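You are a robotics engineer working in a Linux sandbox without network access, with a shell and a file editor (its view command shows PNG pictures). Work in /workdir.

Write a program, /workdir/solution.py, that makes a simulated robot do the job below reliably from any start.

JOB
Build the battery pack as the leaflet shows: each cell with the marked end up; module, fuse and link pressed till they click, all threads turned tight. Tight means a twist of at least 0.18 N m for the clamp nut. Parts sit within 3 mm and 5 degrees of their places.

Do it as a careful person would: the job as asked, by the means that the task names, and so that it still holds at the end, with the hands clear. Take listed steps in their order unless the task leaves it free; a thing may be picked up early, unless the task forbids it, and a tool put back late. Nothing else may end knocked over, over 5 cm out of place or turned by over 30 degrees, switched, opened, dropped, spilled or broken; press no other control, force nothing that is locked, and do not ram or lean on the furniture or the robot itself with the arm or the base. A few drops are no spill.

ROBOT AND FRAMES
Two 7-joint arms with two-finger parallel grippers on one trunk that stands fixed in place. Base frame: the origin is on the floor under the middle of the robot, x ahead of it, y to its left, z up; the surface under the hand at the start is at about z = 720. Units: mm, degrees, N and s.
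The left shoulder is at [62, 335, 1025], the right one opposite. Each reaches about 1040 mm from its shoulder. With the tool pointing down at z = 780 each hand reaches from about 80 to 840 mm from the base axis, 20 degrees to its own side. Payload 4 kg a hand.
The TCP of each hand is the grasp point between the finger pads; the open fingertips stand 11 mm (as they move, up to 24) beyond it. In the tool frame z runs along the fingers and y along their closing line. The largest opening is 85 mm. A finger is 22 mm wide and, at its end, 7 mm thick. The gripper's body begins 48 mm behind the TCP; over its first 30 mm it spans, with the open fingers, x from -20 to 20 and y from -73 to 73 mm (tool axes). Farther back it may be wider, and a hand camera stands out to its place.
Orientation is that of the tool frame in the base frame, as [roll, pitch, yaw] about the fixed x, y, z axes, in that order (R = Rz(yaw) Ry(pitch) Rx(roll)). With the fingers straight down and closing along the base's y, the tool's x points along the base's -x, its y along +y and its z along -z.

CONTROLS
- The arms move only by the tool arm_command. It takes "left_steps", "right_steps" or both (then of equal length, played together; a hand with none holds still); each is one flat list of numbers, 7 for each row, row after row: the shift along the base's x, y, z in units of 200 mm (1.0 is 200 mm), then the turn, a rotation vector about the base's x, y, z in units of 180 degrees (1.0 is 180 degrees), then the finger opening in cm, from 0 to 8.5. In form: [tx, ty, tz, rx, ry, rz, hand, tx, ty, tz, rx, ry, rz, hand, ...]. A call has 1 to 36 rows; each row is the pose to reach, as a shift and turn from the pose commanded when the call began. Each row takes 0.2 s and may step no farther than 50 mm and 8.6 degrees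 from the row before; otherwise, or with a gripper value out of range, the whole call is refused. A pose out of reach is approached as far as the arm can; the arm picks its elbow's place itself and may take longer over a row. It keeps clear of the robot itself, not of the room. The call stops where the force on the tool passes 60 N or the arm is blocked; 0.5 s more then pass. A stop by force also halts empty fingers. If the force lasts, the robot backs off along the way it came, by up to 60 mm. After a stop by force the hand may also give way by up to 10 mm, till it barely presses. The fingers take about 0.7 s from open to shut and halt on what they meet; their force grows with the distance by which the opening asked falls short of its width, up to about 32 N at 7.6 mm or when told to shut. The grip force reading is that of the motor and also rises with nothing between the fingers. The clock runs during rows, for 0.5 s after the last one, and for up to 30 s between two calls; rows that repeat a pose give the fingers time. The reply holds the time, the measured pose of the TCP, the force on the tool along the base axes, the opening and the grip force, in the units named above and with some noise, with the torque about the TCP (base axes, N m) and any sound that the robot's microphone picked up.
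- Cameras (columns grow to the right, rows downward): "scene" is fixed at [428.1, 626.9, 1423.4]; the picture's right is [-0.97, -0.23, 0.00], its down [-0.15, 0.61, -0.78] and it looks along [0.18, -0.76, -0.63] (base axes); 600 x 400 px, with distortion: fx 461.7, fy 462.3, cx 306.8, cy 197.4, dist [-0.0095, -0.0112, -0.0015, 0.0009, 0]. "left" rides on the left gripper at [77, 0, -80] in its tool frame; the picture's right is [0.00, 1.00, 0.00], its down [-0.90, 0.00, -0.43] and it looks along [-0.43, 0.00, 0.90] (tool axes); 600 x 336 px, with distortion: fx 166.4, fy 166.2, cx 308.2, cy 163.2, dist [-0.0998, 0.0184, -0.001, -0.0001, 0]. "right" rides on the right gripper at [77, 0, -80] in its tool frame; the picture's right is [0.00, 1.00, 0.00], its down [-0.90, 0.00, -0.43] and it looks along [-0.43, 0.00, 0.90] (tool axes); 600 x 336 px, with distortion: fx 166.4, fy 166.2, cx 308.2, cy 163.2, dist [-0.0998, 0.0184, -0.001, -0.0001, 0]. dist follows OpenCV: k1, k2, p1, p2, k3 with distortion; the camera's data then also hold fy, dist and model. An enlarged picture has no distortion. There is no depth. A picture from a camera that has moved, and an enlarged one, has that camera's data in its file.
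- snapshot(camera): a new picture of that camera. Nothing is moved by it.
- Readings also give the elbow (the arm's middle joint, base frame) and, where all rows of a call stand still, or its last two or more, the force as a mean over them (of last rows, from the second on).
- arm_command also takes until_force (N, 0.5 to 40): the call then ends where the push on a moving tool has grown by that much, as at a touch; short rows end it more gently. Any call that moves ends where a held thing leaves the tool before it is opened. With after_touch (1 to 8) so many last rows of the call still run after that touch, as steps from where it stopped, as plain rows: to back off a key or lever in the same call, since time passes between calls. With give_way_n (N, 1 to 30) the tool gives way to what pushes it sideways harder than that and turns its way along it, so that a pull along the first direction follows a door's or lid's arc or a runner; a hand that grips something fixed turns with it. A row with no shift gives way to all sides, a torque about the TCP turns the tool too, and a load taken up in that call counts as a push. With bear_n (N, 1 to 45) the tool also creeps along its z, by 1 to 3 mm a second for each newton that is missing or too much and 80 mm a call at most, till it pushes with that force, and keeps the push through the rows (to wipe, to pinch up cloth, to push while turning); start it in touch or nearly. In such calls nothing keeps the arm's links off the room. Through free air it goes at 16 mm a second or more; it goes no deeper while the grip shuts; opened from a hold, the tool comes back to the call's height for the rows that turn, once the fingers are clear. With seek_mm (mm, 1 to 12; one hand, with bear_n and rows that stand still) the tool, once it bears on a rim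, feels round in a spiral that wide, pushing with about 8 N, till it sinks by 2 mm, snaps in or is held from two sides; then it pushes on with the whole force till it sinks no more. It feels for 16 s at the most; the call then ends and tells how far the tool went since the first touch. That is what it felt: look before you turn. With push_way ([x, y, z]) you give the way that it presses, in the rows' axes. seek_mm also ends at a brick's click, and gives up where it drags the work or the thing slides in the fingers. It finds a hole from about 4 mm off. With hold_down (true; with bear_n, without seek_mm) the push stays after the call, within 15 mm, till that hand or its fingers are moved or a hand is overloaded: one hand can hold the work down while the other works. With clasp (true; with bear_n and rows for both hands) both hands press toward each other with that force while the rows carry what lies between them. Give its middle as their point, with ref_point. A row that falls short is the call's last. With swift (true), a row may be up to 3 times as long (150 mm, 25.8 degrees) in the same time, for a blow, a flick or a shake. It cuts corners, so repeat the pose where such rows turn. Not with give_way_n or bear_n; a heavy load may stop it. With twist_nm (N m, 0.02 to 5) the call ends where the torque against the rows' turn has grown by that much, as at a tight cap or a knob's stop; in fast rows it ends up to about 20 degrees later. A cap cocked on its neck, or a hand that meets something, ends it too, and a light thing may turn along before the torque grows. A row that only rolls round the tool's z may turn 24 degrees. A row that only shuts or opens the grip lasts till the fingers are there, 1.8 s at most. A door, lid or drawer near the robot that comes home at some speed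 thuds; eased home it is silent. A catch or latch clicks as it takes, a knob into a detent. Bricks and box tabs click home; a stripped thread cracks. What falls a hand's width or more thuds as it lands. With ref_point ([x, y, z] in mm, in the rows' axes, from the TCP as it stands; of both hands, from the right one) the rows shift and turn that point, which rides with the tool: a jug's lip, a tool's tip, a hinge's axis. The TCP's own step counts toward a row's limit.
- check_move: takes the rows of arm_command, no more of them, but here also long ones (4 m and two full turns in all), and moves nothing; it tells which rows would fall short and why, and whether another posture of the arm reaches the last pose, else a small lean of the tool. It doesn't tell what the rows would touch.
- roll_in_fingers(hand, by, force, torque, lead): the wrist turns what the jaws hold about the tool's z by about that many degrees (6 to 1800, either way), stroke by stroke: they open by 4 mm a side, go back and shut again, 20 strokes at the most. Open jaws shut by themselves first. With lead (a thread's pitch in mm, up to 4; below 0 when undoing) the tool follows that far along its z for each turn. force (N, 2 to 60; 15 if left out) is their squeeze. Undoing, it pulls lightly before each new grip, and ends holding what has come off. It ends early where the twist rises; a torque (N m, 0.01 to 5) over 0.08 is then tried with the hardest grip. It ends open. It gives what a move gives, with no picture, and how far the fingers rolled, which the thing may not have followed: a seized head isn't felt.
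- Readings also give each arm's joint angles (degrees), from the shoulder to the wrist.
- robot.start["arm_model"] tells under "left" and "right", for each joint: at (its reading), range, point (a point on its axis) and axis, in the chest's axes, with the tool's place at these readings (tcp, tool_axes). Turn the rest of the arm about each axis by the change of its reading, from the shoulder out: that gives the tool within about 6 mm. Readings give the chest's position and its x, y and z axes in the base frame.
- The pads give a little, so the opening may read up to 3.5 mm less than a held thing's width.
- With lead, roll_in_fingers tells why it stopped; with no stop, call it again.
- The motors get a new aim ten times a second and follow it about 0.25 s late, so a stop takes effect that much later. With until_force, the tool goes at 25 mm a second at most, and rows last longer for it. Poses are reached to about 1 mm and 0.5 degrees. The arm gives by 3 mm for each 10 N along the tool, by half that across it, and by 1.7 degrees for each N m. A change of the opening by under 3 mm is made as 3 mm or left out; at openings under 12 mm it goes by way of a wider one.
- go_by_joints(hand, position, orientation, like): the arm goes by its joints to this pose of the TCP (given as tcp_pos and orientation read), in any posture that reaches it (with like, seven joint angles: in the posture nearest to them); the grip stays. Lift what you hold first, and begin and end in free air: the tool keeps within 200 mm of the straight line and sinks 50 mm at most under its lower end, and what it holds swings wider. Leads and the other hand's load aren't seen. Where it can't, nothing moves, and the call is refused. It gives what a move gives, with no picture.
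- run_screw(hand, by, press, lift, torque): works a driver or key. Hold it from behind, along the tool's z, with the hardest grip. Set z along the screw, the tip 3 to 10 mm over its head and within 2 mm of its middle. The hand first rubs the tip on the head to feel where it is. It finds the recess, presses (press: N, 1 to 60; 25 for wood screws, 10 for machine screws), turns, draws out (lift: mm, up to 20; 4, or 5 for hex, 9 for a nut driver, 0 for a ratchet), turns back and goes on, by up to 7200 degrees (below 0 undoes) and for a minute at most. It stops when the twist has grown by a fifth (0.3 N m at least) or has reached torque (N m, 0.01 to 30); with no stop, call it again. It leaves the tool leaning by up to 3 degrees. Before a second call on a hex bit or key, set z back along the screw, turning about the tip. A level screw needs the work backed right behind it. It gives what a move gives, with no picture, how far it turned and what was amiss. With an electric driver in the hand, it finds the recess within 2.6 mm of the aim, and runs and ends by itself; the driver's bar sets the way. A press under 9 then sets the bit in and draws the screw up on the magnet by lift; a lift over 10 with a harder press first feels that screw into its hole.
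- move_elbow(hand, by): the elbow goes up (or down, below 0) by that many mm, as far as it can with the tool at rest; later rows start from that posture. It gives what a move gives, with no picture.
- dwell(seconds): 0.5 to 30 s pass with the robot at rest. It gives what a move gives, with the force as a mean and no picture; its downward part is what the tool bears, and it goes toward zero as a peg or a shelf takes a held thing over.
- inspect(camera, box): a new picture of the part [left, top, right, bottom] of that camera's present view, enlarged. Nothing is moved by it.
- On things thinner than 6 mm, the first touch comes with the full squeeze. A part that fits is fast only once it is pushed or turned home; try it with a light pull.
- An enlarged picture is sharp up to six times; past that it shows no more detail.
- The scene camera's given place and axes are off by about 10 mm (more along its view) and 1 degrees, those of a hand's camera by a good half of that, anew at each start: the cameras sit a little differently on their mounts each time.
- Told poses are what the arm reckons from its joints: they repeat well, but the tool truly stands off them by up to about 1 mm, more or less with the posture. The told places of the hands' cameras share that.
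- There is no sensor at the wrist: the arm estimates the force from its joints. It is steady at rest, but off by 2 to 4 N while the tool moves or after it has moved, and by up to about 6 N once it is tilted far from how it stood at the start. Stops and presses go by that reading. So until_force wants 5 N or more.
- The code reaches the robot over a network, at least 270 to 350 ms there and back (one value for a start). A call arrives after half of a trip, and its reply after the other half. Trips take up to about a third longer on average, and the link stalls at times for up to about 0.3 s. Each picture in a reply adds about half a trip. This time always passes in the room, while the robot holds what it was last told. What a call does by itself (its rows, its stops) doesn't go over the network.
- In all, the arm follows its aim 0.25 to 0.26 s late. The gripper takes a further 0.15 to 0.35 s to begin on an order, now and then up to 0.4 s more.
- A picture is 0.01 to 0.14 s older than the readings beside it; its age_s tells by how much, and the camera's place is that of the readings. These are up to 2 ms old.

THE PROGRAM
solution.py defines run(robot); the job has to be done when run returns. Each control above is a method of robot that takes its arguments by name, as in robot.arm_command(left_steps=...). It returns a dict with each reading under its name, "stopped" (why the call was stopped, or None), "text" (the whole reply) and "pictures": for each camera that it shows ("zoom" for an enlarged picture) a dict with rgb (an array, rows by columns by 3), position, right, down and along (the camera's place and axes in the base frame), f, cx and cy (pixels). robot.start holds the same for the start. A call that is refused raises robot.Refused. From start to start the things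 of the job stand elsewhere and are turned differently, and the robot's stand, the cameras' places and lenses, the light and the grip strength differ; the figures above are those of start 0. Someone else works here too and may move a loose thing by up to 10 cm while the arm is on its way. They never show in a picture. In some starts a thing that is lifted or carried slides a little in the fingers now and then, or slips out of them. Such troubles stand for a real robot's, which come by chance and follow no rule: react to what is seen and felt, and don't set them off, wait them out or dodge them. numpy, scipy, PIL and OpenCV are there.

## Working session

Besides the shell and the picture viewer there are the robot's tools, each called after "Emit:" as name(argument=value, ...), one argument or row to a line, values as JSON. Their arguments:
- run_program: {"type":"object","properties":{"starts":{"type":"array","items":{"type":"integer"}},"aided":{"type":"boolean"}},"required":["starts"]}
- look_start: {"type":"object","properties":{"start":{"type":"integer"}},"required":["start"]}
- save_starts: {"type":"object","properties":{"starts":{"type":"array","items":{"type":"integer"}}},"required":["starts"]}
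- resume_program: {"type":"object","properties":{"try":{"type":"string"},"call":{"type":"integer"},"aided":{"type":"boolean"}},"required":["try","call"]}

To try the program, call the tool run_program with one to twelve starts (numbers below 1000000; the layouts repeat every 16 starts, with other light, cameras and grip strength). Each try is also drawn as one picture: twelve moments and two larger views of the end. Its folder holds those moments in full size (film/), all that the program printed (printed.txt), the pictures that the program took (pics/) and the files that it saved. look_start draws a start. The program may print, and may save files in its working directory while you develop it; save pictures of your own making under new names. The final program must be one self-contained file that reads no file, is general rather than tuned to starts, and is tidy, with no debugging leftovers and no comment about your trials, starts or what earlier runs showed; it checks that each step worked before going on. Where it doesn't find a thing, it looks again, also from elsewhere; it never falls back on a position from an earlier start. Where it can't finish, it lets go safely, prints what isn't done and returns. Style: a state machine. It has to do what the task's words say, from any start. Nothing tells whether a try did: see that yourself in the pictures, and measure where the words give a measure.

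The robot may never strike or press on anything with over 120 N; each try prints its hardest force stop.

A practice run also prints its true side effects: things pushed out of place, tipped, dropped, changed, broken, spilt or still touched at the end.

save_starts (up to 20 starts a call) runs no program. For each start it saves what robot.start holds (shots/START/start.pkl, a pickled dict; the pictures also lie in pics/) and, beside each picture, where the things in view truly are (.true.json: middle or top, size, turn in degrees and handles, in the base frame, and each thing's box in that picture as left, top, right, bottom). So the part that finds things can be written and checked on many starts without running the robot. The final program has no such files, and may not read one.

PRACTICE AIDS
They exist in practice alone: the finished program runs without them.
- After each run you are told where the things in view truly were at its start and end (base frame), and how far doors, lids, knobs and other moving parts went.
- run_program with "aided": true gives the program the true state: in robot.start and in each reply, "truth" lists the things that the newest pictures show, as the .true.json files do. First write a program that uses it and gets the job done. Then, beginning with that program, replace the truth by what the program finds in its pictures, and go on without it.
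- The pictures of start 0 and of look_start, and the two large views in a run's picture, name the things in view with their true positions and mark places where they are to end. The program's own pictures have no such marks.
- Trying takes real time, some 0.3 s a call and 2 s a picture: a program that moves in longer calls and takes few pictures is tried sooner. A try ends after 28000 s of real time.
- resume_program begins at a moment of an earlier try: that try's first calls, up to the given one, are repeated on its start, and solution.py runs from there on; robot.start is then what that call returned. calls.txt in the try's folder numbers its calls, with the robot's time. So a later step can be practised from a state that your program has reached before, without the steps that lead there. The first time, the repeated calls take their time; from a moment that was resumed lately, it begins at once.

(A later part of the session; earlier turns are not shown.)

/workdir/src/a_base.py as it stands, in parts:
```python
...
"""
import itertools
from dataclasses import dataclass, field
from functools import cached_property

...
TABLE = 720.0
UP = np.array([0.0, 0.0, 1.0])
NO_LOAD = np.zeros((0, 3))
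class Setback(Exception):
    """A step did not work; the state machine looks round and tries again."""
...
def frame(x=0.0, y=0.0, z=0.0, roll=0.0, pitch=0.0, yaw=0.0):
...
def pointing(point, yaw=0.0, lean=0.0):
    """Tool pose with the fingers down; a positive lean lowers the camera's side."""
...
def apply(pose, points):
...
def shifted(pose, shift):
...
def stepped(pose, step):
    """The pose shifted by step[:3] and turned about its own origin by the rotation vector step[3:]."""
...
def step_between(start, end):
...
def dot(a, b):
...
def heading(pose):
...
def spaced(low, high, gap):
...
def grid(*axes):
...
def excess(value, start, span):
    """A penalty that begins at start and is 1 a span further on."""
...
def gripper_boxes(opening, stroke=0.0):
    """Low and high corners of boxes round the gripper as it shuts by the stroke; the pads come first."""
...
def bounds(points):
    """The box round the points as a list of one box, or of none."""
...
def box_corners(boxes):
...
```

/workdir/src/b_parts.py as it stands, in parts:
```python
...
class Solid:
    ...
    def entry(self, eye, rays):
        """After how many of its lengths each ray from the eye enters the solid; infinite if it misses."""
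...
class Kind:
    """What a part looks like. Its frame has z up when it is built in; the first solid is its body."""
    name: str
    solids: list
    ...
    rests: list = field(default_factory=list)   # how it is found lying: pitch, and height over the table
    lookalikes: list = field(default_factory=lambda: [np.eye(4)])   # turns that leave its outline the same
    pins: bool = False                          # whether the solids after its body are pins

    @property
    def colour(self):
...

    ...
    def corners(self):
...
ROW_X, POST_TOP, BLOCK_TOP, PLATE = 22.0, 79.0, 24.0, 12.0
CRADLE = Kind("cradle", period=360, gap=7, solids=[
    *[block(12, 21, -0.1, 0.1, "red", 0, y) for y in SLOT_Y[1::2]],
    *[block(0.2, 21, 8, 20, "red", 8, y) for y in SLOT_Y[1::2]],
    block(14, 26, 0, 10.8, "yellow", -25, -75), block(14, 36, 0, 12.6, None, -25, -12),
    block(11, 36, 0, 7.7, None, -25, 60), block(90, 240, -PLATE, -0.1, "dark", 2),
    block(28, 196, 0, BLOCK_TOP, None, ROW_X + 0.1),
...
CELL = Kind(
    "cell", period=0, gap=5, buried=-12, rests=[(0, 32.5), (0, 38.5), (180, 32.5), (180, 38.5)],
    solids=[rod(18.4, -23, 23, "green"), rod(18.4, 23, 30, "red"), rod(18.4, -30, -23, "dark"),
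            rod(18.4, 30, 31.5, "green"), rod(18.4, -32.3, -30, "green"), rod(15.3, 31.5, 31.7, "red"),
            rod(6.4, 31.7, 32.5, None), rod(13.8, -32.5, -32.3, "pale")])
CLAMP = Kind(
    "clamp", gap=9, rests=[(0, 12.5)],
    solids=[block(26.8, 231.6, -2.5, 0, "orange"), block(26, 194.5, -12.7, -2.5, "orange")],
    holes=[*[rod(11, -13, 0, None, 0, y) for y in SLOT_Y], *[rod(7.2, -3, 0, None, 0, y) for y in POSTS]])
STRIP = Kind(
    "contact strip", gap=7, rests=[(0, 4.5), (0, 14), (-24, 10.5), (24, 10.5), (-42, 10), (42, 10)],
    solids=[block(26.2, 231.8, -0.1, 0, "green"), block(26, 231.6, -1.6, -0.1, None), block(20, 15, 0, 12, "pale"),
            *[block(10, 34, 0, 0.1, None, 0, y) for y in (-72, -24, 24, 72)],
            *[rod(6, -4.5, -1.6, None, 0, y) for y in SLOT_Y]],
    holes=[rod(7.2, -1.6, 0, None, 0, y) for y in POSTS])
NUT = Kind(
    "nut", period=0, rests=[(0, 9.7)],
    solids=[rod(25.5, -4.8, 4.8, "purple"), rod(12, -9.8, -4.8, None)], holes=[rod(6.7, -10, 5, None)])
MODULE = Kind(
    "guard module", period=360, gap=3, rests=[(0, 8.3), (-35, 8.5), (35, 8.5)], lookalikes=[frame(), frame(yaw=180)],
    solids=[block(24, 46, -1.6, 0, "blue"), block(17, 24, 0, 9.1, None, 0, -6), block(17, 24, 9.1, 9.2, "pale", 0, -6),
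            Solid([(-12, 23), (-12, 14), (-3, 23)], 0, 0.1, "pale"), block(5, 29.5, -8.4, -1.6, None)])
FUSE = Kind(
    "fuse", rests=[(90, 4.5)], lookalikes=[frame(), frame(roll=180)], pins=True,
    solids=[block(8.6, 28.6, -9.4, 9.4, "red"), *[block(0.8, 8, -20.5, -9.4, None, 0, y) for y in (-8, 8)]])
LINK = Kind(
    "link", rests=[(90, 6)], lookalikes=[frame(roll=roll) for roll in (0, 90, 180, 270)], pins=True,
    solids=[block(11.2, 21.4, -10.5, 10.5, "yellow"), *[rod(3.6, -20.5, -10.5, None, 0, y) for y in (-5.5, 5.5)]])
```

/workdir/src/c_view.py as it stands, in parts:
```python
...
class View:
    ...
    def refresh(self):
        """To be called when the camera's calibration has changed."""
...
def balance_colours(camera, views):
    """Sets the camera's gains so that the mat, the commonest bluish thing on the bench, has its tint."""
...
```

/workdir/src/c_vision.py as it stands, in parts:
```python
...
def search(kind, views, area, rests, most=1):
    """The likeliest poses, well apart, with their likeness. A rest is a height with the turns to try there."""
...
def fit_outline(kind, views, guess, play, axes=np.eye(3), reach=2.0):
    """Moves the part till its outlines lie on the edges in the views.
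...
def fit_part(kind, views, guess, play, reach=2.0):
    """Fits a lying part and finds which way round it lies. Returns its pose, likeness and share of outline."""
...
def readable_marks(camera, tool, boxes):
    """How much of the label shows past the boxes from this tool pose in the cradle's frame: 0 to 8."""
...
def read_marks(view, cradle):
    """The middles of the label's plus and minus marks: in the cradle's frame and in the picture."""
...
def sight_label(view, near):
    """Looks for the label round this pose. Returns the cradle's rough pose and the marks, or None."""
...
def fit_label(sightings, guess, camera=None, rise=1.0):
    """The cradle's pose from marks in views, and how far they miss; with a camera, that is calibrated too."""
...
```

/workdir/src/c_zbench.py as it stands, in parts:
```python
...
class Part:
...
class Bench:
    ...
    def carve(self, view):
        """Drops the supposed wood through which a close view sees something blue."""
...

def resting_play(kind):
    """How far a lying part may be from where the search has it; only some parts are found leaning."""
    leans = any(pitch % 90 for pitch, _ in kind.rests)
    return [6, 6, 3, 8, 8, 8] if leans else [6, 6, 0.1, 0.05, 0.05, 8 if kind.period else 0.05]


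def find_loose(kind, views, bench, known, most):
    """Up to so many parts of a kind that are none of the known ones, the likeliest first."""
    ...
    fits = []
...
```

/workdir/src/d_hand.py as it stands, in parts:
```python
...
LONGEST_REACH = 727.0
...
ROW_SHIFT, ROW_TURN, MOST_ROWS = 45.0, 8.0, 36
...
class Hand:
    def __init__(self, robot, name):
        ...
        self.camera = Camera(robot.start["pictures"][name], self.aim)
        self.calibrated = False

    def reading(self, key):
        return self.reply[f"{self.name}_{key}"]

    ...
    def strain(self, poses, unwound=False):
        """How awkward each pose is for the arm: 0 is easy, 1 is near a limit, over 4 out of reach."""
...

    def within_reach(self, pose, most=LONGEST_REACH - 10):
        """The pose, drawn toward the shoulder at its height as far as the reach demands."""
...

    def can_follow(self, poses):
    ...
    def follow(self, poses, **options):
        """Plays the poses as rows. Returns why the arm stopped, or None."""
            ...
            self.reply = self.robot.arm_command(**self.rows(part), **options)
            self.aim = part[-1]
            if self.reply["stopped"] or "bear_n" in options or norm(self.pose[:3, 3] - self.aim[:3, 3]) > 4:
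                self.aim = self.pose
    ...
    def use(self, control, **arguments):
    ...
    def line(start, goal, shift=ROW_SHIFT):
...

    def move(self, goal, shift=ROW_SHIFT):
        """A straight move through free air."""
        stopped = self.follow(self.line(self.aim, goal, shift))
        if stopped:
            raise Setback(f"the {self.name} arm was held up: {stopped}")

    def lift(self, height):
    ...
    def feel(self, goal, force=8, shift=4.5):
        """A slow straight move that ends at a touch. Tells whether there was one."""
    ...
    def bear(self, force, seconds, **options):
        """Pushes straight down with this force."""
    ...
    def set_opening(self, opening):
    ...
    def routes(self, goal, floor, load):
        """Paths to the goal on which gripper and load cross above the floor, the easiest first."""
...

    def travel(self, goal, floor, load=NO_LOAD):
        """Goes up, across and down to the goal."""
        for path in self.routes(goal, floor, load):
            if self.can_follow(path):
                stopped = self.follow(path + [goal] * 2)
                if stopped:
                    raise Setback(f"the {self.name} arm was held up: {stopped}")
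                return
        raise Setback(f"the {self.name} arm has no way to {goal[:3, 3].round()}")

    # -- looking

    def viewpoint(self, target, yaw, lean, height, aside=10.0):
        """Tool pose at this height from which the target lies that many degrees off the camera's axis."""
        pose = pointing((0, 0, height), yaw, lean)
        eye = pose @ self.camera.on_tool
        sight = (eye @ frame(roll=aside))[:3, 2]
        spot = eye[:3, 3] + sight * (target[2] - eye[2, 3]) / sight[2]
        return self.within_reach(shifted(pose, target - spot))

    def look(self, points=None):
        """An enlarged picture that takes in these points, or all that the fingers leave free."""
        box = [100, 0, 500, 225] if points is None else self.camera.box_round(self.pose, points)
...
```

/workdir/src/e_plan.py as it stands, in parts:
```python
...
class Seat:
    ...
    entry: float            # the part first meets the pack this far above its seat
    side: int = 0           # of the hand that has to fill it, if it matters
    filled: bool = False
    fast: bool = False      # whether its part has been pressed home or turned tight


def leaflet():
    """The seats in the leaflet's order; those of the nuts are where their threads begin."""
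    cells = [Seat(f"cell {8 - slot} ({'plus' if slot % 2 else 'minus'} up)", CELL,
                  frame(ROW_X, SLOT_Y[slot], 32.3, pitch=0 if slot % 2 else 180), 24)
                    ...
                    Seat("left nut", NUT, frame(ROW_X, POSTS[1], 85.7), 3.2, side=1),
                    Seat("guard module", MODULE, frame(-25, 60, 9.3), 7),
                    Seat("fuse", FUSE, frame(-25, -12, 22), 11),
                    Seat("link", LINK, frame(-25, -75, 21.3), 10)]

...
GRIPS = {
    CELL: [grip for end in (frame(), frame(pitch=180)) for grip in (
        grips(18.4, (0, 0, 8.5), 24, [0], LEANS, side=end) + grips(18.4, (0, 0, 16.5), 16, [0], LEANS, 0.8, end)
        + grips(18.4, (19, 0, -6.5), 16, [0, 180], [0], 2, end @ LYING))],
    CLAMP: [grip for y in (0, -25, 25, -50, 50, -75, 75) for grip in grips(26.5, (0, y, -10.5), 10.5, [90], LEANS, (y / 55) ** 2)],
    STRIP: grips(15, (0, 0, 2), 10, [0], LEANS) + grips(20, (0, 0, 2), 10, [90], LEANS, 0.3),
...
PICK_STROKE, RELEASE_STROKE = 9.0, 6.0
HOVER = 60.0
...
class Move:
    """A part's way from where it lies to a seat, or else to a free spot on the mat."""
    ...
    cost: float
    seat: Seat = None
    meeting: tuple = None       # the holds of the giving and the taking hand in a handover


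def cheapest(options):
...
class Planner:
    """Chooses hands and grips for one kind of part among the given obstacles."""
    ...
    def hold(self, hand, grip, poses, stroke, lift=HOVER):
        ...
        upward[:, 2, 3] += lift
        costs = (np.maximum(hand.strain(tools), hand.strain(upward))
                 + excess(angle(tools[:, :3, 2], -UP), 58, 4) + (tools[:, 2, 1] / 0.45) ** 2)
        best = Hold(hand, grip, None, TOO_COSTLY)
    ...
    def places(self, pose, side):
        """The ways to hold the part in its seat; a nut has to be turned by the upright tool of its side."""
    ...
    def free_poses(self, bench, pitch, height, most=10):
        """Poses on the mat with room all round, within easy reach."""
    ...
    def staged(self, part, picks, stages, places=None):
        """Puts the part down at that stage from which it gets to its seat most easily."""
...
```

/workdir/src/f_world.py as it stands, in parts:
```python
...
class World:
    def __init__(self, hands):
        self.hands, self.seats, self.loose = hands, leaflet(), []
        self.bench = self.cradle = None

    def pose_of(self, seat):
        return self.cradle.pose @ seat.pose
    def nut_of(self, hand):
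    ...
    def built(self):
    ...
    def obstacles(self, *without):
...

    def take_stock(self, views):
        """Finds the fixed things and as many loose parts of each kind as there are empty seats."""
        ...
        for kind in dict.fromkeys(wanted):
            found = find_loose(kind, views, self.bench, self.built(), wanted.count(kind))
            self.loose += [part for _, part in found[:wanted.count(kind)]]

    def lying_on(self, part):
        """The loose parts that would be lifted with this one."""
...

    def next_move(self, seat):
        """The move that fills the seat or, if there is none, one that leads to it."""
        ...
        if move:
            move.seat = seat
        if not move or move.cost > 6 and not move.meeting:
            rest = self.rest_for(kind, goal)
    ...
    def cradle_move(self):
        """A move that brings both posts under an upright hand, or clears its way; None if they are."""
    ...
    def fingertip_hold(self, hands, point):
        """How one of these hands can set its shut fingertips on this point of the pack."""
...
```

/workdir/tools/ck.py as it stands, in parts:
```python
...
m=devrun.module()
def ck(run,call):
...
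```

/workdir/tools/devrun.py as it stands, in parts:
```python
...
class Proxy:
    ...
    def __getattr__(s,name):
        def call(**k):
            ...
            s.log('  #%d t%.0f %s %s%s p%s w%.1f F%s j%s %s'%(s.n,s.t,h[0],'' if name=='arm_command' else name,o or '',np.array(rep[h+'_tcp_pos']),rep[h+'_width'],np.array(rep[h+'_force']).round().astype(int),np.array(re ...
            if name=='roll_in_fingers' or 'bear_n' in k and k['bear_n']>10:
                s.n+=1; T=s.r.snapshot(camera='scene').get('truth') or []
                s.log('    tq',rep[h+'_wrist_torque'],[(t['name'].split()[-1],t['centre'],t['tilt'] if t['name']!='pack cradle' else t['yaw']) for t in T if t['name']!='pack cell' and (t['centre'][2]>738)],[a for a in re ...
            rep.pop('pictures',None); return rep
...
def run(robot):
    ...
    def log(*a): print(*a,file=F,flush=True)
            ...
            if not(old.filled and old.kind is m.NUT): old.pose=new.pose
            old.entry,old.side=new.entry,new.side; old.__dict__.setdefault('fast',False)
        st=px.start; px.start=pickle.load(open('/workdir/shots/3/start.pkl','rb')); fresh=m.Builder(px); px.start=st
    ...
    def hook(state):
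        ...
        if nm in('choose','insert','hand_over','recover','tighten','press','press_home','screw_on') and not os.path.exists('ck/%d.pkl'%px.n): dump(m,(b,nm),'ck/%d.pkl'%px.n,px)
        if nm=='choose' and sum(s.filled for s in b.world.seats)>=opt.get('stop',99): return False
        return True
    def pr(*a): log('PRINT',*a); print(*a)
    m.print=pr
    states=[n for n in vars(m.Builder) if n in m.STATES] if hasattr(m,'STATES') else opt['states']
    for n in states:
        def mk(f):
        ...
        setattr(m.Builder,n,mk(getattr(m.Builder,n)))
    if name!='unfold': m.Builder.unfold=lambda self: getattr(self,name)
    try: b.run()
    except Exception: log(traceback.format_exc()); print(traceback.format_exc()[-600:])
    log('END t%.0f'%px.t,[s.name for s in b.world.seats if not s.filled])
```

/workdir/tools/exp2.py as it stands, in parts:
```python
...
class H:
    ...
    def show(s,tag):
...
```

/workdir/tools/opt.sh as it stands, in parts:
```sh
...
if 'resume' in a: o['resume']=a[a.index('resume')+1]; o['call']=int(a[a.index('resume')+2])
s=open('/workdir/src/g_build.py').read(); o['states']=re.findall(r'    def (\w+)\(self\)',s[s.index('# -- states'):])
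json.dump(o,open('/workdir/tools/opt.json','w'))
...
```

```bash
cd /workdir
python3 - <<'P'
def sub(f,a,b,n=1):
    s=open(f).read(); assert a in s,(f,a); open(f,'w').write(s.replace(a,b) if n==0 else s.replace(a,b,n))
f='src/d_hand.py'
sub(f,"        self.calibrated = False\n","        self.calibrated = False\n        self.clicks = 0         # how many of its moves have ended with a click heard\n        self.shunned = []       # tool poses at which something went wrong\n")
sub(f,"""    def within_reach(""","""    def misgivings(self, poses):
        \"\"\"A penalty for each pose that is like one at which something went wrong.\"\"\"
        return sum(0.8 * ((norm(poses[:, :3, 3] - bad[:3, 3], axis=1) < 10) & (dot(poses[:, :3, 0], bad[:3, 0]) > 0.94))
                   for bad in self.shunned)

    def within_reach(""")
sub(f,"""            self.aim = part[-1]
""","""            self.clicks += bool(re.search("heard:.*(click|snap)", self.reply["text"]))
            self.aim = part[-1]
""")
sub(f,"""    def travel(self, goal, floor, load=NO_LOAD):
        \"\"\"Goes up, across and down to the goal.\"\"\"
        for path in self.routes(goal, floor, load):
            if self.can_follow(path):
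                stopped = self.follow(path + [goal] * 2)
                if stopped:
                    raise Setback(f"the {self.name} arm was held up: {stopped}")
                return
        raise Setback(f"the {self.name} arm has no way to {goal[:3, 3].round()}")
""","""    def travel(self, goal, floor, load=NO_LOAD):
        \"\"\"Goes up, across and down to the goal; by way of home if the arm's posture allows no other route.\"\"\"
        path = next(filter(self.can_follow, self.routes(goal, floor, load)), None)
        if not path:
            self.back_off()
            self.go_home()
            path = next(filter(self.can_follow, self.routes(goal, floor, load)), None)
        if not path:
            self.shunned.append(goal)
            raise Setback(f"the {self.name} arm has no way to {goal[:3, 3].round()}")
        self.play(path + [goal] * 2)

    def back_off(self):
        \"\"\"Goes up and toward the robot, well clear of the bench.\"\"\"
        x, _, z = self.aim[:3, 3]
        self.move(self.within_reach(shifted(self.aim, UP * max(900 - z, 0))), 20)
        self.move(self.within_reach(shifted(self.aim, (min(520 - x, 0), 0, max(1000 - self.aim[2, 3], 0)))))

    def go_home(self):
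        self.use("go_by_joints", position=[480, 330 * self.side, 1040], orientation=[180, 0, 180 + 40 * self.side],
                 like=[-15, 30, -20, 80, 10, 75, 120])
""")
sub(f,"""    def move(self, goal, shift=ROW_SHIFT):
        \"\"\"A straight move through free air.\"\"\"
        stopped = self.follow(self.line(self.aim, goal, shift))
        if stopped:
            raise Setback(f"the {self.name} arm was held up: {stopped}")
""","""    def play(self, poses):
        stopped = self.follow(poses)
        if stopped:
            raise Setback(f"the {self.name} arm was held up: {stopped}")

    def move(self, goal, shift=ROW_SHIFT):
        \"\"\"A straight move through free air.\"\"\"
        self.play(self.line(self.aim, goal, shift))
""")
sub('src/a_base.py',"import itertools\n","import itertools\nimport re\n")
f='src/e_plan.py'
sub(f,"costs = (np.maximum(hand.strain(tools), hand.strain(upward))\n","costs = (np.maximum(hand.strain(tools), hand.strain(upward)) + hand.misgivings(tools)\n")
f='src/b_parts.py'
sub(f,"    lookalikes: list","    falls: list = field(default_factory=list)   # the same for the other ways it may lie after a fall\n    lookalikes: list")
sub(f,'rests=[(0, 32.5), (0, 38.5), (180, 32.5), (180, 38.5)],','rests=[(0, 32.5), (0, 38.5), (180, 32.5), (180, 38.5)], falls=[(90, 9.2)],')
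f='src/c_zbench.py'
s=open(f).read()
s=s[:s.index('def find_loose')]+'''def settled(kind, pose):
    """The pose of a small part, set exactly into one of its rests if it is nearly so."""
    for pitch, height in [] if kind.long else kind.rests:
        rest = frame(*pose[:2, 3], TABLE + height, pitch=pitch, yaw=heading(pose @ frame(yaw=90)) - 90)
        step = step_between(pose, rest)
        if abs(step[2]) < 3 and norm(step[3:]) < (5 if pitch % 90 else 10):
            return rest
    return pose


def find_loose(kind, views, bench, known, most, thorough=False):
    """Up to so many parts of a kind that are none of the known ones, with their scores, the likeliest first.

    A thorough search also covers the table beside the mat and the ways in which a fallen part lies.
    """
    beside = 110 * thorough
    area = bench.area(5 if kind.long else 3, 15, -25 if kind.long else 5, 15 + beside,
                      0 if kind.colour == "green" else 130 + beside)
    taken = [part.points[:, :2] for part in known if part.kind in (CRADLE, kind)]
    area = area[cKDTree(np.vstack(taken)).query(area)[0] > 6]
    guesses = []
    for rests, count in [(kind.rests, most + 4)] + [(kind.falls, 3)] * thorough:
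        guesses += search(kind, views, area, [(TABLE + height, kind.turns(pitch)) for pitch, height in rests], count)
    fits = []
    for _, guess in guesses:
        pose, score, share = fit_part(kind, views, guess, resting_play(kind, guess), reach=12 if kind.long else 5)
        if score > 0.28 and share > 0.1:
            oddness = abs(pose[2, 2] ** 2 - np.cos(np.radians(kind.rests[0][0])) ** 2)
            fits.append((score + share - 0.2 * oddness, pose))
    found = []
    for score, pose in sorted(fits, key=lambda fit: -fit[0]):
        if all(norm(pose[:2, 3] - other.pose[:2, 3]) > 17 for _, other in found):
            found.append((score, Part(kind, pose)))
    return found
'''
s=s.replace('''def resting_play(kind):
    """How far a lying part may be from where the search has it; only some parts are found leaning."""
    leans = any(pitch % 90 for pitch, _ in kind.rests)
    return [6, 6, 3, 8, 8, 8] if leans else [6, 6, 0.1, 0.05, 0.05, 8 if kind.period else 0.05]
''','''def level_play(kind, pose, shift, turn):
    """Play along the table and about the vertical, unless such a turn would not show."""
    return [shift, shift, 0.1, 0.05, 0.05, turn if kind.period or abs(pose[2, 2]) < 0.98 else 0.05]


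def resting_play(kind, pose):
    """How far a lying part may be from where the search has it; only some parts are found leaning."""
    return [6, 6, 3, 8, 8, 8] if any(pitch % 90 for pitch, _ in kind.rests) else level_play(kind, pose, 6, 8)
''')
open(f,'w').write(s)
f='src/f_world.py'
sub(f,"        self.bench = self.cradle = None\n","        self.bench = self.cradle = None\n        self.ghosts = []        # parts that were not there on a closer look\n")
sub(f,"def take_stock(self, views):","def take_stock(self, views, thorough):")
sub(f,"""            found = find_loose(kind, views, self.bench, self.built(), wanted.count(kind))
""","""            found = find_loose(kind, views, self.bench, self.built(), wanted.count(kind), thorough)
            found.sort(key=lambda entry: 0.4 * self.doubts(entry[1]) - entry[0])
""")
sub(f,"""    def lying_on(""","""    def doubts(self, part):
        return sum(ghost.kind is part.kind and norm(ghost.pose[:2, 3] - part.pose[:2, 3]) < 12 for ghost in self.ghosts)

    def lying_on(""")
sub(f,"""    def next_move(""","""    def move_back(self, part, hold):
        \"\"\"A move that brings a part from this hold to a free spot, or None.\"\"\"
        planner = Planner(self.hands, part.kind, self.obstacles(part))
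        rests = {pitch: height for pitch, height in part.kind.rests[::-1] if pitch % 90 == 0}
        for rests in (rests.items(), part.kind.falls):
            move = planner.staged(part, [hold], [pose for rest in rests for pose in planner.free_poses(self.bench, *rest)])
            if move:
                return move
        return None

    def next_move(""")
P
cat > /tmp/new_g.py <<'E'


# ---------------------------------------------------------------- the state machine

CRUISE = TABLE + 118          # gripper and load cross the bench above this height
LABEL_HEIGHT = TABLE + PLATE
MOST_SETBACKS = 24
PITCH = 1.0
PUSH_FITS = (MODULE, FUSE, LINK)

# Yaw, lean, aim in front of the label, and height of the poses from which a camera is calibrated.
LABEL_STATIONS = [(0, 10, 0, 880), (45, 25, 0, 890), (70, -10, 30, 880), (110, -35, 30, 880), (165, -25, 50, 880)]
# Position, yaw and lean of the left hand's poses for looking over the bench; the right hand mirrors them.
FRONT_STATIONS = [((600, 400, 910), 0, 0), ((600, 130, 910), 0, 0), ((650, 40, 890), 0, 10)]
BACK_STATIONS = [((620, 200, 910), 130, -15), ((640, 420, 910), 170, -15)]
OUTER_STATIONS = [((620, 570, 910), 120, -10), ((610, 560, 900), 20, 5)]


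class Builder:
    """Each state is a method that returns the next state; a Setback leads to the state recover."""

    def __init__(self, robot):
        self.robot = robot
        self.hands = [Hand(robot, "left"), Hand(robot, "right")]
        self.world = World(self.hands)
        self.move = self.hand = self.held = None      # the move under way, its hand, and the part's pose in that
        self.subject = None                           # the part to be examined next
        self.examined = set()
        self.setbacks = self.surveys = self.retries = 0

    def run(self):
        state = self.unfold
        while state:
            try:
                state = state()
            except (Setback, self.robot.Refused, ValueError, IndexError) as trouble:
                print(f"Setback in {state.__name__}: {trouble}")
                self.setbacks += 1
                state = self.recover if self.setbacks <= MOST_SETBACKS + 3 else None
        undone = [seat.name for seat in self.world.seats if not seat.done]
        print("Not done: " + ", ".join(undone) if undone else "The battery pack is built.")

    # -- looking

    def look_from(self, hand, stations):
        """Wide views from the stations, which lie a little elsewhere on each round."""
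        views, wander = [], 25 * np.sin(self.surveys * np.array([2.0, 2.7, 0.0]))
        for (x, y, z), yaw, lean in stations:
            hand.travel(pointing(wander + (x, y * hand.side, z), yaw * hand.side, lean), CRUISE)
            views.append(hand.look())
        return views

    def spot_cradle(self, hand, views):
        """Searches the views for the cradle, and goes to the likeliest places till it can read the label."""
        area = grid(spaced(480, 820, 4), spaced(-340, 340, 4))
        turns = [frame(yaw=yaw) for yaw in spaced(-45, 45, 5)]
        found = [entry for view in views for entry in search(CRADLE, [view], area, [(LABEL_HEIGHT, turns)], 2)]
        found += [(0.6, self.world.cradle.pose)] if self.world.cradle else []
        for _, pose in sorted(found, key=lambda entry: -entry[0])[:4]:
            hand.travel(hand.viewpoint(pose[:3, 3], 0, 10, 880), CRUISE)
            sighting = sight_label(hand.look(apply(pose, LABEL_CORNERS * [2, 1.1, 1])), pose)
            if sighting:
                return Part(CRADLE, sighting[0])
        raise Setback("the cradle was not seen")

    def calibrate(self, hand, sightings):
        found = [(view, sight_label(view, self.world.cradle.pose)) for view in sightings]
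        found = [(view, *sighting) for view, sighting in found if sighting]
        if len(found) < 3:
            raise Setback("the cradle's label could not be read")
        pose = fit_label([(view, marks) for view, _, marks in found], found[0][1], hand.camera)[0]
        for view in sightings:
            view.refresh()
        pose[2, 3], marks = LABEL_HEIGHT, [(view, read_marks(view, pose)) for view in sightings]
        pose, miss = fit_label(marks, pose, hand.camera)
        if miss > 0.5:
            raise Setback("the views of the label do not agree")
        rise = LABEL_HEIGHT - pose[2, 3]
        hand.camera.rise += rise
        hand.aim, self.world.cradle.pose = shifted(hand.aim, UP * rise), shifted(pose, UP * rise)
        hand.calibrated = True

    def sight_cradle(self, hand, tool, load=NO_LOAD):
        """Measures the cradle's pose anew, from near this tool pose where the fingers leave the label in view."""
        near = self.world.cradle.pose.copy()
        near[2, 3] = LABEL_HEIGHT
        boxes = np.vstack([gripper_boxes(max(hand.opening, hand.width))[:11], bounds(load)])
        steps = grid(spaced(-160, 40, 40), spaced(-120, 120, 40), [0], [0], [0], spaced(-80, 80, 40))
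        poses = np.array([hand.within_reach(stepped(tool, step)) for step in steps])
        marks = np.array([readable_marks(hand.camera, inv(near) @ pose, boxes) for pose in poses])
        costs = excess(-marks, -7, 1.5) + hand.strain(poses) + norm(steps / ([120] * 5 + [25]), axis=1)
        for _ in range(2):
            vantage = poses[np.argmin(costs + hand.misgivings(poses))]
            hand.travel(vantage, CRUISE, load)
            view = hand.look(apply(near, LABEL_CORNERS))
            sighting = sight_label(view, near)
            if sighting:
                self.world.cradle.pose = fit_label([(view, sighting[1])], near, rise=0.15)[0]
                return
            costs += 5 * (norm(poses[:, :3, 3] - vantage[:3, 3], axis=1) < 50)
        raise Setback("the cradle is not where it was")

    def confirm(self, part, views, guess, play, reach=2.0):
        """The pose of a loose part as these close views show it."""
        pose, score, share = fit_part(part.kind, views, guess, play, reach)
        if score + share < 0.55:
            self.world.ghosts.append(part)
            raise Setback(f"the {part.kind.name} is not where it was")
        return pose

    def check_hold(self):
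        """Sees where the part sits in the fingers; it can slide and turn in the plane of the pads."""
        hand, kind = self.hand, self.move.part.kind
        if not self.holding:
            raise Setback(f"the {kind.name} has slipped out of the fingers")
        view = hand.look(apply(hand.pose @ self.held, kind.corners * ([2, 1.1, 2] if kind.long else 1.5)))
        pose, share = fit_outline(kind, [view], view.tool @ self.held, [0.5, 0.1, 0.5, 0.05, 0.15, 0.05], view.tool[:3, :3])
        self.held = inv(view.tool) @ pose

    # -- handling

    def other(self, hand):
        return self.hands[hand is self.hands[0]]

    def park(self, hand):
        goal = pointing((400, 520 * hand.side, 1020), 30 * hand.side)
        if norm(hand.aim[:3, 3] - goal[:3, 3]) > 10:
            hand.travel(goal, CRUISE)

    def call_up(self, hand, opening):
        """Parks the other hand and sets this one's opening for its next move."""
        self.park(self.other(hand))
        hand.opening = opening

    @property
    def holding(self):
        return self.held is not None and self.hand.width > 6

    @property
    def load(self):
        """The held part's corners in the tool frame."""
        return apply(self.held, self.move.part.kind.corners)

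    def above(self, tool):
        """The pose over this one at which gripper and load clear all that is on the bench."""
        points = np.vstack([box_corners(gripper_boxes(self.hand.width)), self.load])
        return shifted(tool, UP * max(CRUISE - 6 - apply(tool, points)[:, 2].min(), 0))

    def reach_for(self, hand, tool, what, slack=1.5):
        """Lowers the open fingers round something, ready to stop at a touch."""
        if hand.feel(tool) and hand.pose[2, 3] > tool[2, 3] + slack:
            hand.shunned.append(tool)
            raise Setback(f"the fingers met something beside the {what}")

    def grasp(self, hand, grip, pose):
        """Shuts the fingers on the part that stands at this pose; they open again if it is not there."""
        off = step_between(np.eye(4), inv(pose @ grip.tool) @ hand.pose) * [1, 0, 1, 0, 1, 0]
        opening = hand.opening
        hand.set_opening(0)
        width = hand.width
        if not -4.5 < width - grip.width < 3:
            hand.set_opening(opening)
            hand.shunned.append(hand.aim)
            raise Setback(f"the fingers shut to {width:.0f} mm, not to {grip.width:.0f} mm")
        self.hand, self.held = hand, inv(grip.tool @ stepped(np.eye(4), off))

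    def let_go(self, stroke):
        hand, self.held = self.hand, None
        hand.set_opening(self.move.place.grip.width + stroke)
        hand.lift(HOVER)

    def set_fingertips(self, hold, margin=0.0):
        """Sets a hand's shut fingertips on a spot, which may be higher than supposed by the margin."""
        hand = hold.hand
        hand.opening = 0
        hand.travel(shifted(hold.tool, UP * HOVER), CRUISE)
        hand.move(shifted(hold.tool, UP * (margin + 15)), 15)
        hand.feel(shifted(hold.tool, -UP * 4), shift=2.5)
        if not -4 < hand.pose[2, 3] - hold.tool[2, 3] < margin + 4:
            hand.shunned.append(hold.tool)
            raise Setback("the fingertips did not come down where they should")

    def roll(self, hand, seat, degrees, torque):
        """Turns a nut down till the torque is reached. Returns how far the fingers rolled, and whether it was."""
        rolled = 0.0
        while degrees - rolled > 90:
            hand.use("roll_in_fingers", by=degrees - rolled, force=20, torque=torque, lead=PITCH)
            stroke = abs(hand.reply["fingers rolled"])
            rolled += stroke
            seat.pose = shifted(seat.pose, -UP * PITCH * stroke / 360)
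            if hand.reply["stopped"] or stroke < 5:
                return rolled, "torque asked for" in hand.reply["text"]
        return rolled, False

    # -- states

    def unfold(self):
        for hand in self.hands:
            hand.go_home()
        return self.survey

    def survey(self):
        """Looks over the bench with both hands, and calibrates their cameras on the first round."""
        world, views, thorough = self.world, [], self.surveys > 0
        for hand in self.hands:
            self.call_up(hand, 85)
            views += self.look_from(hand, FRONT_STATIONS)
            if not hand.calibrated:
                balance_colours(hand.camera, views[-3:])
            if hand is self.hands[0]:
                world.cradle = self.spot_cradle(hand, views[-2:])
            labels = []
            for yaw, lean, ahead, height in LABEL_STATIONS[::2 if hand.calibrated else 1]:
                target = apply(world.cradle.pose, (-ahead, 0, 0))
                hand.travel(hand.viewpoint(target, yaw * hand.side, lean, height), CRUISE)
                views.append(hand.look())
                if not hand.calibrated:
                    labels.append(hand.look(apply(world.cradle.pose, LABEL_CORNERS * [2, 1.1, 1])))
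            if labels:
                self.calibrate(hand, labels)
            views += self.look_from(hand, BACK_STATIONS + OUTER_STATIONS * thorough)
        for view in views:
            view.refresh()
        world.take_stock(views, thorough)
        self.examined.clear()
        self.surveys += 1
        return self.choose

    def choose(self):
        world = self.world
        seat = next((seat for seat in world.seats if not seat.done), None)
        if not seat:
            return self.finish
        if seat.kind is NUT:
            seat = next((nut for nut in world.seats if nut.kind is NUT and not nut.filled), seat)
        if seat.filled:
            return self.tighten if seat.kind is NUT else self.press_home
        unseen = [part for part in world.loose if part not in self.examined and part.kind is not CELL]
        self.subject = next((part for part in unseen if part.kind is seat.kind), None)
        if not self.subject:
            self.move, self.retries = seat.kind is NUT and world.cradle_move() or world.next_move(seat), 0
            self.subject = next((part for part in unseen if part is self.move.part), None)
        if self.subject:
            return self.examine
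        return self.draw_cradle if self.move.part is world.cradle else self.fetch

    def examine(self):
        """Looks closely at a part from two sides."""
        part = self.subject
        hand = self.hands[bool(part.pose[1, 3] < 0)]
        self.call_up(hand, 85)
        around = part.pose[:3, 3] + grid(*[[-1, 1]] * 3) * ((130, 130, 10) if part.kind.long else (42, 42, 10))
        views = []
        for yaw, lean in ((0, 15), (150, -25)):
            hand.travel(hand.viewpoint(part.pose[:3, 3], yaw * hand.side, lean, CRUISE + 30), CRUISE)
            views.append(hand.look(around))
            self.world.bench.carve(views[-1])
        part.pose = settled(part.kind, self.confirm(part, views, part.pose, resting_play(part.kind, part.pose), 4))
        self.examined.add(part)
        return self.choose

    def fetch(self):
        """Hovers over the part, measures its place once more, and picks it up."""
        pick, part = self.move.pick, self.move.part
        hand = pick.hand
        self.call_up(hand, pick.grip.width + PICK_STROKE)
        hand.travel(shifted(pick.tool, UP * HOVER), CRUISE)
        view = hand.look(np.vstack([part.points + shift for shift in grid([-14, 14], [-14, 14], [0])]))
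        part.pose = self.confirm(part, [view], pick.pose, level_play(part.kind, pick.pose, 4, 6))
        step = step_between(pick.pose, part.pose)
        if norm(step[:3]) > 5 or norm(step[3:]) > 10:
            return self.choose
        tool = part.pose @ pick.grip.tool
        hand.move(shifted(tool, UP * 45))
        self.reach_for(hand, tool, part.kind.name)
        self.grasp(hand, pick.grip, part.pose)
        hand.move(shifted(hand.aim, UP * HOVER), 10)
        return self.hand_over if self.move.meeting else self.insert if self.move.seat else self.set_down

    def hand_over(self):
        giving, taking = self.move.meeting
        giver, taker = giving.hand, taking.hand
        giver.travel(giving.pose @ inv(self.held), CRUISE, self.load)
        self.check_hold()
        cell = giver.pose @ self.held @ inv(giving.pose) @ taking.pose
        away = cell[:3, 2] * np.sign(taking.grip.tool[2, 3])
        taker.opening = taking.grip.width + 20
        taker.travel(shifted(cell @ taking.grip.tool, away * 110), CRUISE)
        try:
            taker.move(shifted(cell @ taking.grip.tool, away * 45))
            view = taker.look(apply(cell, CELL.corners * [3, 3, 1.3]))
            cell, share = fit_outline(CELL, [view], cell, [1, 1, 1, 0.3, 0.3, 0.05], cell[:3, :3])
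            if share < 0.15:
                raise Setback("the cell is not in the giving hand")
            taker.move(shifted(cell @ taking.grip.tool, away * 35))
            if taker.feel(cell @ taking.grip.tool):
                raise Setback("the taking hand met something")
            self.grasp(taker, taking.grip, cell)
            giver.set_opening(giving.grip.width + 20)
        finally:
            idle = self.other(self.hand)
            idle.move(shifted(idle.aim, away * (110 if idle is taker else -110)), 20)
            self.park(idle)
        return self.insert

    def set_down(self):
        hand, move = self.hand, self.move
        hand.travel(self.above(move.place.tool), CRUISE, self.load)
        self.check_hold()
        tool = move.place.pose @ inv(self.held)
        hand.move(shifted(tool, UP * 40), 20)
        hand.feel(shifted(tool, -UP * 1.5), force=6)
        if hand.pose[2, 3] > tool[2, 3] + 5:
            hand.shunned.append(move.place.tool)
            raise Setback(f"the {move.part.kind.name} came down on something")
        move.part.pose = move.place.pose
        self.let_go(PICK_STROKE)
        return self.unfold if move.retreat else self.choose

    def draw_cradle(self):
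        """Takes the cradle by its fuse socket and draws it over the mat."""
        move, cradle = self.move, self.world.cradle
        hand, grip = move.pick.hand, move.pick.grip
        self.call_up(hand, grip.width + PICK_STROKE)
        self.sight_cradle(hand, shifted(move.pick.tool, UP * 130))
        tool = cradle.pose @ grip.tool
        hand.travel(shifted(tool, UP * 90), CRUISE)
        hand.move(shifted(tool, UP * 45), 20)
        self.reach_for(hand, tool, "socket", 2)
        self.grasp(hand, grip, cradle.pose)
        stuck = hand.feel(shifted(hand.aim, (move.place.pose - cradle.pose)[:3, 3] * [1, 1, 0]), force=20)
        cradle.pose = hand.pose @ self.held
        self.let_go(PICK_STROKE)
        self.sight_cradle(hand, shifted(hand.aim, UP * 70))
        if stuck:
            raise Setback("the cradle ran into something")
        return self.choose

    def insert(self):
        """Measures cradle and held part from just beside the seat, and lowers the part into it."""
        hand, cradle, seat = self.hand, self.world.cradle, self.move.seat
        self.sight_cradle(hand, self.above(cradle.pose @ self.move.within @ inv(self.held)), self.load)
        self.check_hold()
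        tool = cradle.pose @ self.move.within @ inv(self.held)

        def height():
            return hand.pose[2, 3] - tool[2, 3]

        hand.travel(hand.within_reach(self.above(tool), LONGEST_REACH), CRUISE - 8, self.load)
        hand.move(shifted(tool, UP * max(seat.entry + 12, min(height(), 55))), 20)
        hand.clicks = 0
        if not hand.feel(shifted(tool, UP * (seat.entry + 2.5))):
            hand.feel(shifted(tool, -UP * 2), force=9, shift=1.5)
        if height() > seat.entry + 4 or not self.holding:
            raise Setback(f"the {seat.name} met something over its seat")
        hand.bear(9, 2 if height() > 2 else 0.6)
        if height() > max(seat.entry - 3, seat.entry / 2, seat.catch + 1):
            hand.bear(9, 0.4, seek_mm=4)
            cradle.pose = shifted(cradle.pose, 0.8 * (hand.pose - tool)[:3, 3] * [1, 1, 0])
        if seat.catch + 2.5 < height() < seat.entry - 3:
            hand.feel(shifted(hand.aim, -UP * (height() + 1)), force=9, shift=1.5)
        if not -3.5 < height() < seat.catch + min(2.5, seat.entry - seat.catch - 1.2):
            hand.shunned.append(tool)
            raise Setback(f"the {seat.name} stopped {height():.1f} mm over its seat")
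        return self.screw_on if seat.kind is NUT else self.press if seat.kind in PUSH_FITS else self.release

    def screw_on(self):
        """Runs a nut down to just above the strip; run further, it would lever up the other end."""
        self.held = None
        self.roll(self.hand, self.move.seat, 4.3 * 360, torque=0.06)
        return self.release

    def tighten(self):
        """One hand holds the cradle down while the other turns its nut tight."""
        world = self.world
        hand = next(hand for hand in self.hands if not world.nut_of(hand).fast)
        holder, seat = self.other(hand), world.nut_of(hand)
        self.call_up(hand, GRIPS[NUT][0].width + PICK_STROKE)
        turning = Planner(self.hands, NUT, world.bench.wood).places(world.pose_of(seat), hand.side)
        if not turning:
            raise Setback(f"the {seat.name} is out of reach")
        within = inv(world.cradle.pose) @ turning[0].tool
        self.sight_cradle(hand, hand.within_reach(shifted(turning[0].tool, UP * 50)))
        tool = world.cradle.pose @ within
        hand.travel(hand.within_reach(shifted(tool, UP * 30), LONGEST_REACH), CRUISE - 8)
        self.set_fingertips(world.fingertip_hold([holder], (-22, 106 * holder.side, 0)))
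        holder.bear(20, 1.5, hold_down=True)
        self.reach_for(hand, tool, seat.name, 2)
        rolled, seat.fast = self.roll(hand, seat, 5 * 360, torque=0.3)
        hand.lift(30)
        holder.lift(HOVER)
        if not seat.fast:
            raise Setback(f"the {seat.name} does not get tight")
        if rolled > 150:
            world.nut_of(holder).fast = False
        return self.choose

    def press(self):
        """Presses the held part into its socket till it clicks."""
        for force in (18, 28):
            if not self.hand.clicks:
                self.hand.bear(force, 2)
        self.move.seat.fast = self.hand.clicks > 0
        return self.release

    def release(self):
        hand, seat, part = self.hand, self.move.seat, self.move.part
        pose = hand.pose @ (inv(self.move.place.grip.tool) if self.held is None else self.held)
        seat.filled = True
        self.world.loose.remove(part)
        self.let_go(RELEASE_STROKE if seat.kind is not NUT else PICK_STROKE)
        view = hand.look(apply(pose, part.kind.corners * ([2, 1.1, 2] if part.kind.long else [2, 2, 1.2])))
        fit_part(part.kind, [view], pose, level_play(part.kind, pose, 1.5, 1.5))
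        return self.choose

    def press_home(self):
        """Presses on the top of a part with shut fingers till it clicks."""
        world = self.world
        seat = next(seat for seat in world.seats if not seat.done)
        top = seat.kind.corners[seat.kind.corners[:, 2] > seat.kind.corners[:, 2].max() - 0.05]
        top = apply(seat.pose, top.mean(axis=0))
        hold = world.fingertip_hold(self.hands, top)
        hand = hold.hand
        self.call_up(hand, 0)
        self.sight_cradle(hand, shifted(hold.tool, UP * 110))
        hold = world.fingertip_hold([hand], top)
        hand.clicks = 0
        self.set_fingertips(hold, seat.entry)
        for force in (20, 32, 45):
            if not hand.clicks:
                hand.bear(force, 3)
        seat.fast = hand.clicks > 0 or abs(hand.pose[2, 3] - hold.tool[2, 3]) < 1.5
        hand.lift(HOVER)
        if not seat.fast:
            hand.shunned.append(hold.tool)
            raise Setback(f"the {seat.name} does not click home")
        return self.choose

    def recover(self):
        """Lifts the hands clear. A part still held is tried once more or put down; then the robot looks round."""
        if not self.holding:
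            self.held = None
        for hand in self.hands:
            hand.aim = hand.pose
            if hand.aim[2, 3] < CRUISE + 30:
                hand.lift(CRUISE + 40 - hand.aim[2, 3])
        if self.holding:
            self.retries += 1
            receiver = self.hand is self.move.place.hand
            if self.retries < 2 and self.move.seat and self.setbacks < MOST_SETBACKS:
                return self.insert if receiver else self.hand_over
            move = self.world.move_back(self.move.part, self.move.place if receiver else self.move.pick)
            self.move = move or Move(self.move.part, self.move.pick, self.move.pick, 0)
            self.move.retreat = True
            return self.set_down
        for hand in self.hands:
            hand.back_off()
        return self.unfold if self.setbacks < MOST_SETBACKS else self.finish

    def finish(self):
        for hand in self.hands:
            self.park(hand)
        return None


def run(robot):
    Builder(robot).run()
E
cp /tmp/new_g.py src/g_build.py
python3 - <<'P'
def sub(f,a,b,n=1):
    s=open(f).read(); assert a in s,(f,a); open(f,'w').write(s.replace(a,b) if n==0 else s.replace(a,b,n))
f='/workdir/src/e_plan.py'
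sub(f,"    side: int = 0 ","    catch: float = 0.0      # and needs a firm push from this height on\n    side: int = 0 ")
sub(f,"""has been pressed home or turned tight
""","""has been pressed home or turned tight

    @property
    def done(self):
        return self.filled and (self.fast or self.kind in (CELL, CLAMP, STRIP))
""")
sub(f,"frame(-25, 60, 9.3), 7)","frame(-25, 60, 9.5), 6.6, catch=3.7)")
sub(f,"frame(-25, -12, 22), 11)","frame(-25, -12, 22), 11, catch=5)")
sub(f,"frame(-25, -75, 21.3), 10)","frame(-25, -75, 21.3), 10, catch=5)")
sub(f,"    seat: Seat = None\n","    seat: Seat = None\n    within: np.ndarray = None   # the part's pose in that seat, in the cradle's frame\n")
sub(f,"taking hand in a handover\n","taking hand in a handover\n    retreat: bool = False       # whether it only empties the hand after a setback\n")
sub('/workdir/src/f_world.py',"            move.seat = seat\n","            move.seat, move.within = seat, inv(self.cradle.pose) @ move.place.pose\n")
f='/workdir/src/g_build.py'
sub(f,"        return self.unfold if move.retreat else self.choose","        return self.recover if move.retreat else self.choose")
f='/workdir/tools/devrun.py'
sub(f,"old.entry,old.side=new.entry,new.side","old.entry,old.side,old.catch=new.entry,new.side,new.catch")
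sub(f,"if name=='roll_in_fingers' or 'bear_n' in k and k['bear_n']>10:","if name=='roll_in_fingers' or 'heard' in rep['text'] or 'leaves' in rep['text'] or 'left the' in rep['text']:")
sub(f,"[(t['name'].split()[-1],t['centre'],t['tilt'] if t['name']!='pack cradle' else t['yaw']) for t in T if t['name']!='pack cell' and (t['centre'][2]>738)],[a for a in rep if not re.match('left|right|chest',a)] if name[0]=='r' and s.n%7==0 else '')","[(t['name'].split()[-1],[int(c) for c in t['centre']],t['tilt'] if t['name']!='pack cradle' else t['yaw']) for t in T if (t['name']!='pack cell' and t['centre'][2]>738) or (t['name']=='pack cell' and t['tilt'] not in (0,180,1,179))])")
sub(f,"    def pr(*a): log('PRINT',*a); print(*a)","""    def pr(*a):
        log('PRINT',*a); print(*a); e=sys.exc_info()[1]
        if isinstance(e,(ValueError,IndexError)): log(traceback.format_exc())
        if e: log('  truth',[(t['name'].split()[-1],[int(c) for c in t['centre']],t['tilt']) for t in px.truth or []])""")
sub(f,"    if name!='unfold': m.Builder.unfold=lambda self: getattr(self,name)","""    if name!='unfold':
        uf=m.Builder.unfold
        def first(self): m.Builder.unfold=uf; return getattr(self,name)
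        m.Builder.unfold=first""")
sub(f,"        if nm=='choose' and sum(","        if b.setbacks>opt.get('setbacks',6): return False\n        if nm=='choose' and sum(")
P
cd /workdir; grep -n "resting_play\|find_loose" tools/*.py | cut -c1-150; ls runs/024_start3/ck; tools/opt.sh resume 024_start3 546; cat tools/opt.json; cd tools; python3 -c "
from ck import *
b=ck('024_start3',546); print([(s.name,s.filled,s.fast) for s in b.world.seats[8:]])"
```

```text
tools/t_find.py:26:        f=find_loose(kind,W,b,parts,len(tt)); s=''
tools/t_mod.py:11:p,sc,sh=fit_part(MODULE,V,P,resting_play(MODULE)); print('free',p[:3,3],angle(p[:3,2],UP),sc,sh)
tools/t_mod.py:12:p,sc,sh=fit_part(MODULE,V[:2],P,resting_play(MODULE)); print('free2',p[:3,3],angle(p[:3,2],UP),sc,sh)
tools/t_strip.py:9:p,sc,sh=fit_part(STRIP,V[:2],P,resting_play(STRIP)); print('free2',p[:3,3],angle(p[:3,2],UP),sc,sh)
tools/t_world.py:7:        tt=[x for x in T if x['name']==n]; parts+=[q for _,q in find_loose(kind,W,b,parts,len(tt))[:len(tt)]]
462.pkl
470.pkl
477.pkl
488.pkl
494.pkl
505.pkl
511.pkl
518.pkl
529.pkl
535.pkl
546.pkl
552.pkl
558.pkl
{"resume": "024_start3", "call": 546, "states": ["unfold", "survey", "choose", "examine", "fetch", "hand_over", "set_down", "draw_cradle", "insert", "screw_on", "tighten", "press", "release", "press_home", "recover", "finish"]}[('clamp', True, False), ('contact strip', True, False), ('right nut', True, True), ('left nut', True, True), ('guard module', True, False), ('fuse', True, False), ('link', False, False)]
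```

Emit:
resume_program(
  try="024_start3",
  call=546,
  aided=true,
)

```text
start 3: the program ran to its end; ended at 2152 s after 413 calls; force stops 0; side effects: none; picture: runs/025_start3/film.png
truly, at the start (base frame, mm): pack cradle middle [667.0, -118.0, 765.0], turned -94.0 degrees; pack cell middle [515.0, 192.0, 752.0], turned 98.0 degrees; pack cell middle [720.0, 234.0, 752.0], turned 165.0 degrees; pack cell middle [615.0, 173.0, 758.0], turned -90.0 degrees; pack cell middle [665.0, 173.0, 758.0], turned -90.0 degrees; pack cell middle [560.0, 204.0, 752.0], turned -67.0 degrees; pack cell middle [665.0, 127.0, 758.0], turned -90.0 degrees; pack cell middle [599.0, 39.0, 752.0], turned 169.0 degrees; pack cell middle [729.0, 66.0, 752.0], turned -22.0 degrees; cell clamp middle [585.0, -100.0, 726.0], turned -90.0 degrees; contact strip middle [514.0, -54.0, 738.0], turned 77.0 degrees; clamp nut middle [538.0, -366.0, 727.0], turned 120.0 degrees; clamp nut middle [732.0, -376.0, 727.0], turned 13.0 degrees; guard module middle [517.0, -296.0, 729.0], turned -166.0 degrees; pack fuse middle [580.0, -298.0, 724.0], turned 38.0 degrees; arming link middle [716.0, -488.0, 726.0], turned 43.0 degrees
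truly, at the end (base frame, mm): pack cradle middle [615.0, -114.0, 765.0], turned -97.0 degrees; pack cell middle [630.0, -152.0, 764.0], turned 109.0 degrees; pack cell middle [624.0, -200.0, 764.0], turned -9.0 degrees; pack cell middle [627.0, -176.0, 764.0], turned -156.0 degrees; pack cell middle [636.0, -104.0, 764.0], turned -112.0 degrees; pack cell middle [639.0, -81.0, 764.0], turned 17.0 degrees; pack cell middle [642.0, -57.0, 764.0], turned -51.0 degrees; pack cell middle [645.0, -33.0, 764.0], turned 173.0 degrees; pack cell middle [633.0, -128.0, 764.0], turned -59.0 degrees; cell clamp middle [634.0, -116.0, 793.0], turned -97.0 degrees; contact strip middle [634.0, -116.0, 805.0], turned -97.0 degrees; clamp nut middle [621.0, -223.0, 810.0], turned -50.0 degrees; clamp nut middle [648.0, -10.0, 810.0], turned 31.0 degrees; guard module middle [595.0, -51.0, 742.0], turned -97.0 degrees; pack fuse middle [586.0, -123.0, 749.0], turned 83.0 degrees; arming link middle [716.0, -488.0, 726.0], turned 43.0 degrees
Setback in examine: matmul: Input operand 1 does not have enough dimensions (has 0, gufunc core with signature (n?,k),(k,m?)->(n?,m?) requires 1)
Setback in examine: matmul: Input operand 1 does not have enough dimensions (has 0, gufunc core with signature (n?,k),(k,m?)->(n?,m?) requires 1)
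Setback in examine: matmul: Input operand 1 does not have enough dimensions (has 0, gufunc core with signature (n?,k),(k,m?)->(n?,m?) requires 1)
Setback in examine: matmul: Input operand 1 does not have enough dimensions (has 0, gufunc core with signature (n?,k),(k,m?)->(n?,m?) requires 1)
Setback in examine: matmul: Input operand 1 does not have enough dimensions (has 0, gufunc core with signature (n?,k),(k,m?)->(n?,m?) requires 1)
Setback in examine: matmul: Input operand 1 does not have enough dimensions (has 0, gufunc core with signature (n?,k),(k,m?)->(n?,m?) requires 1)
Not done: link
```

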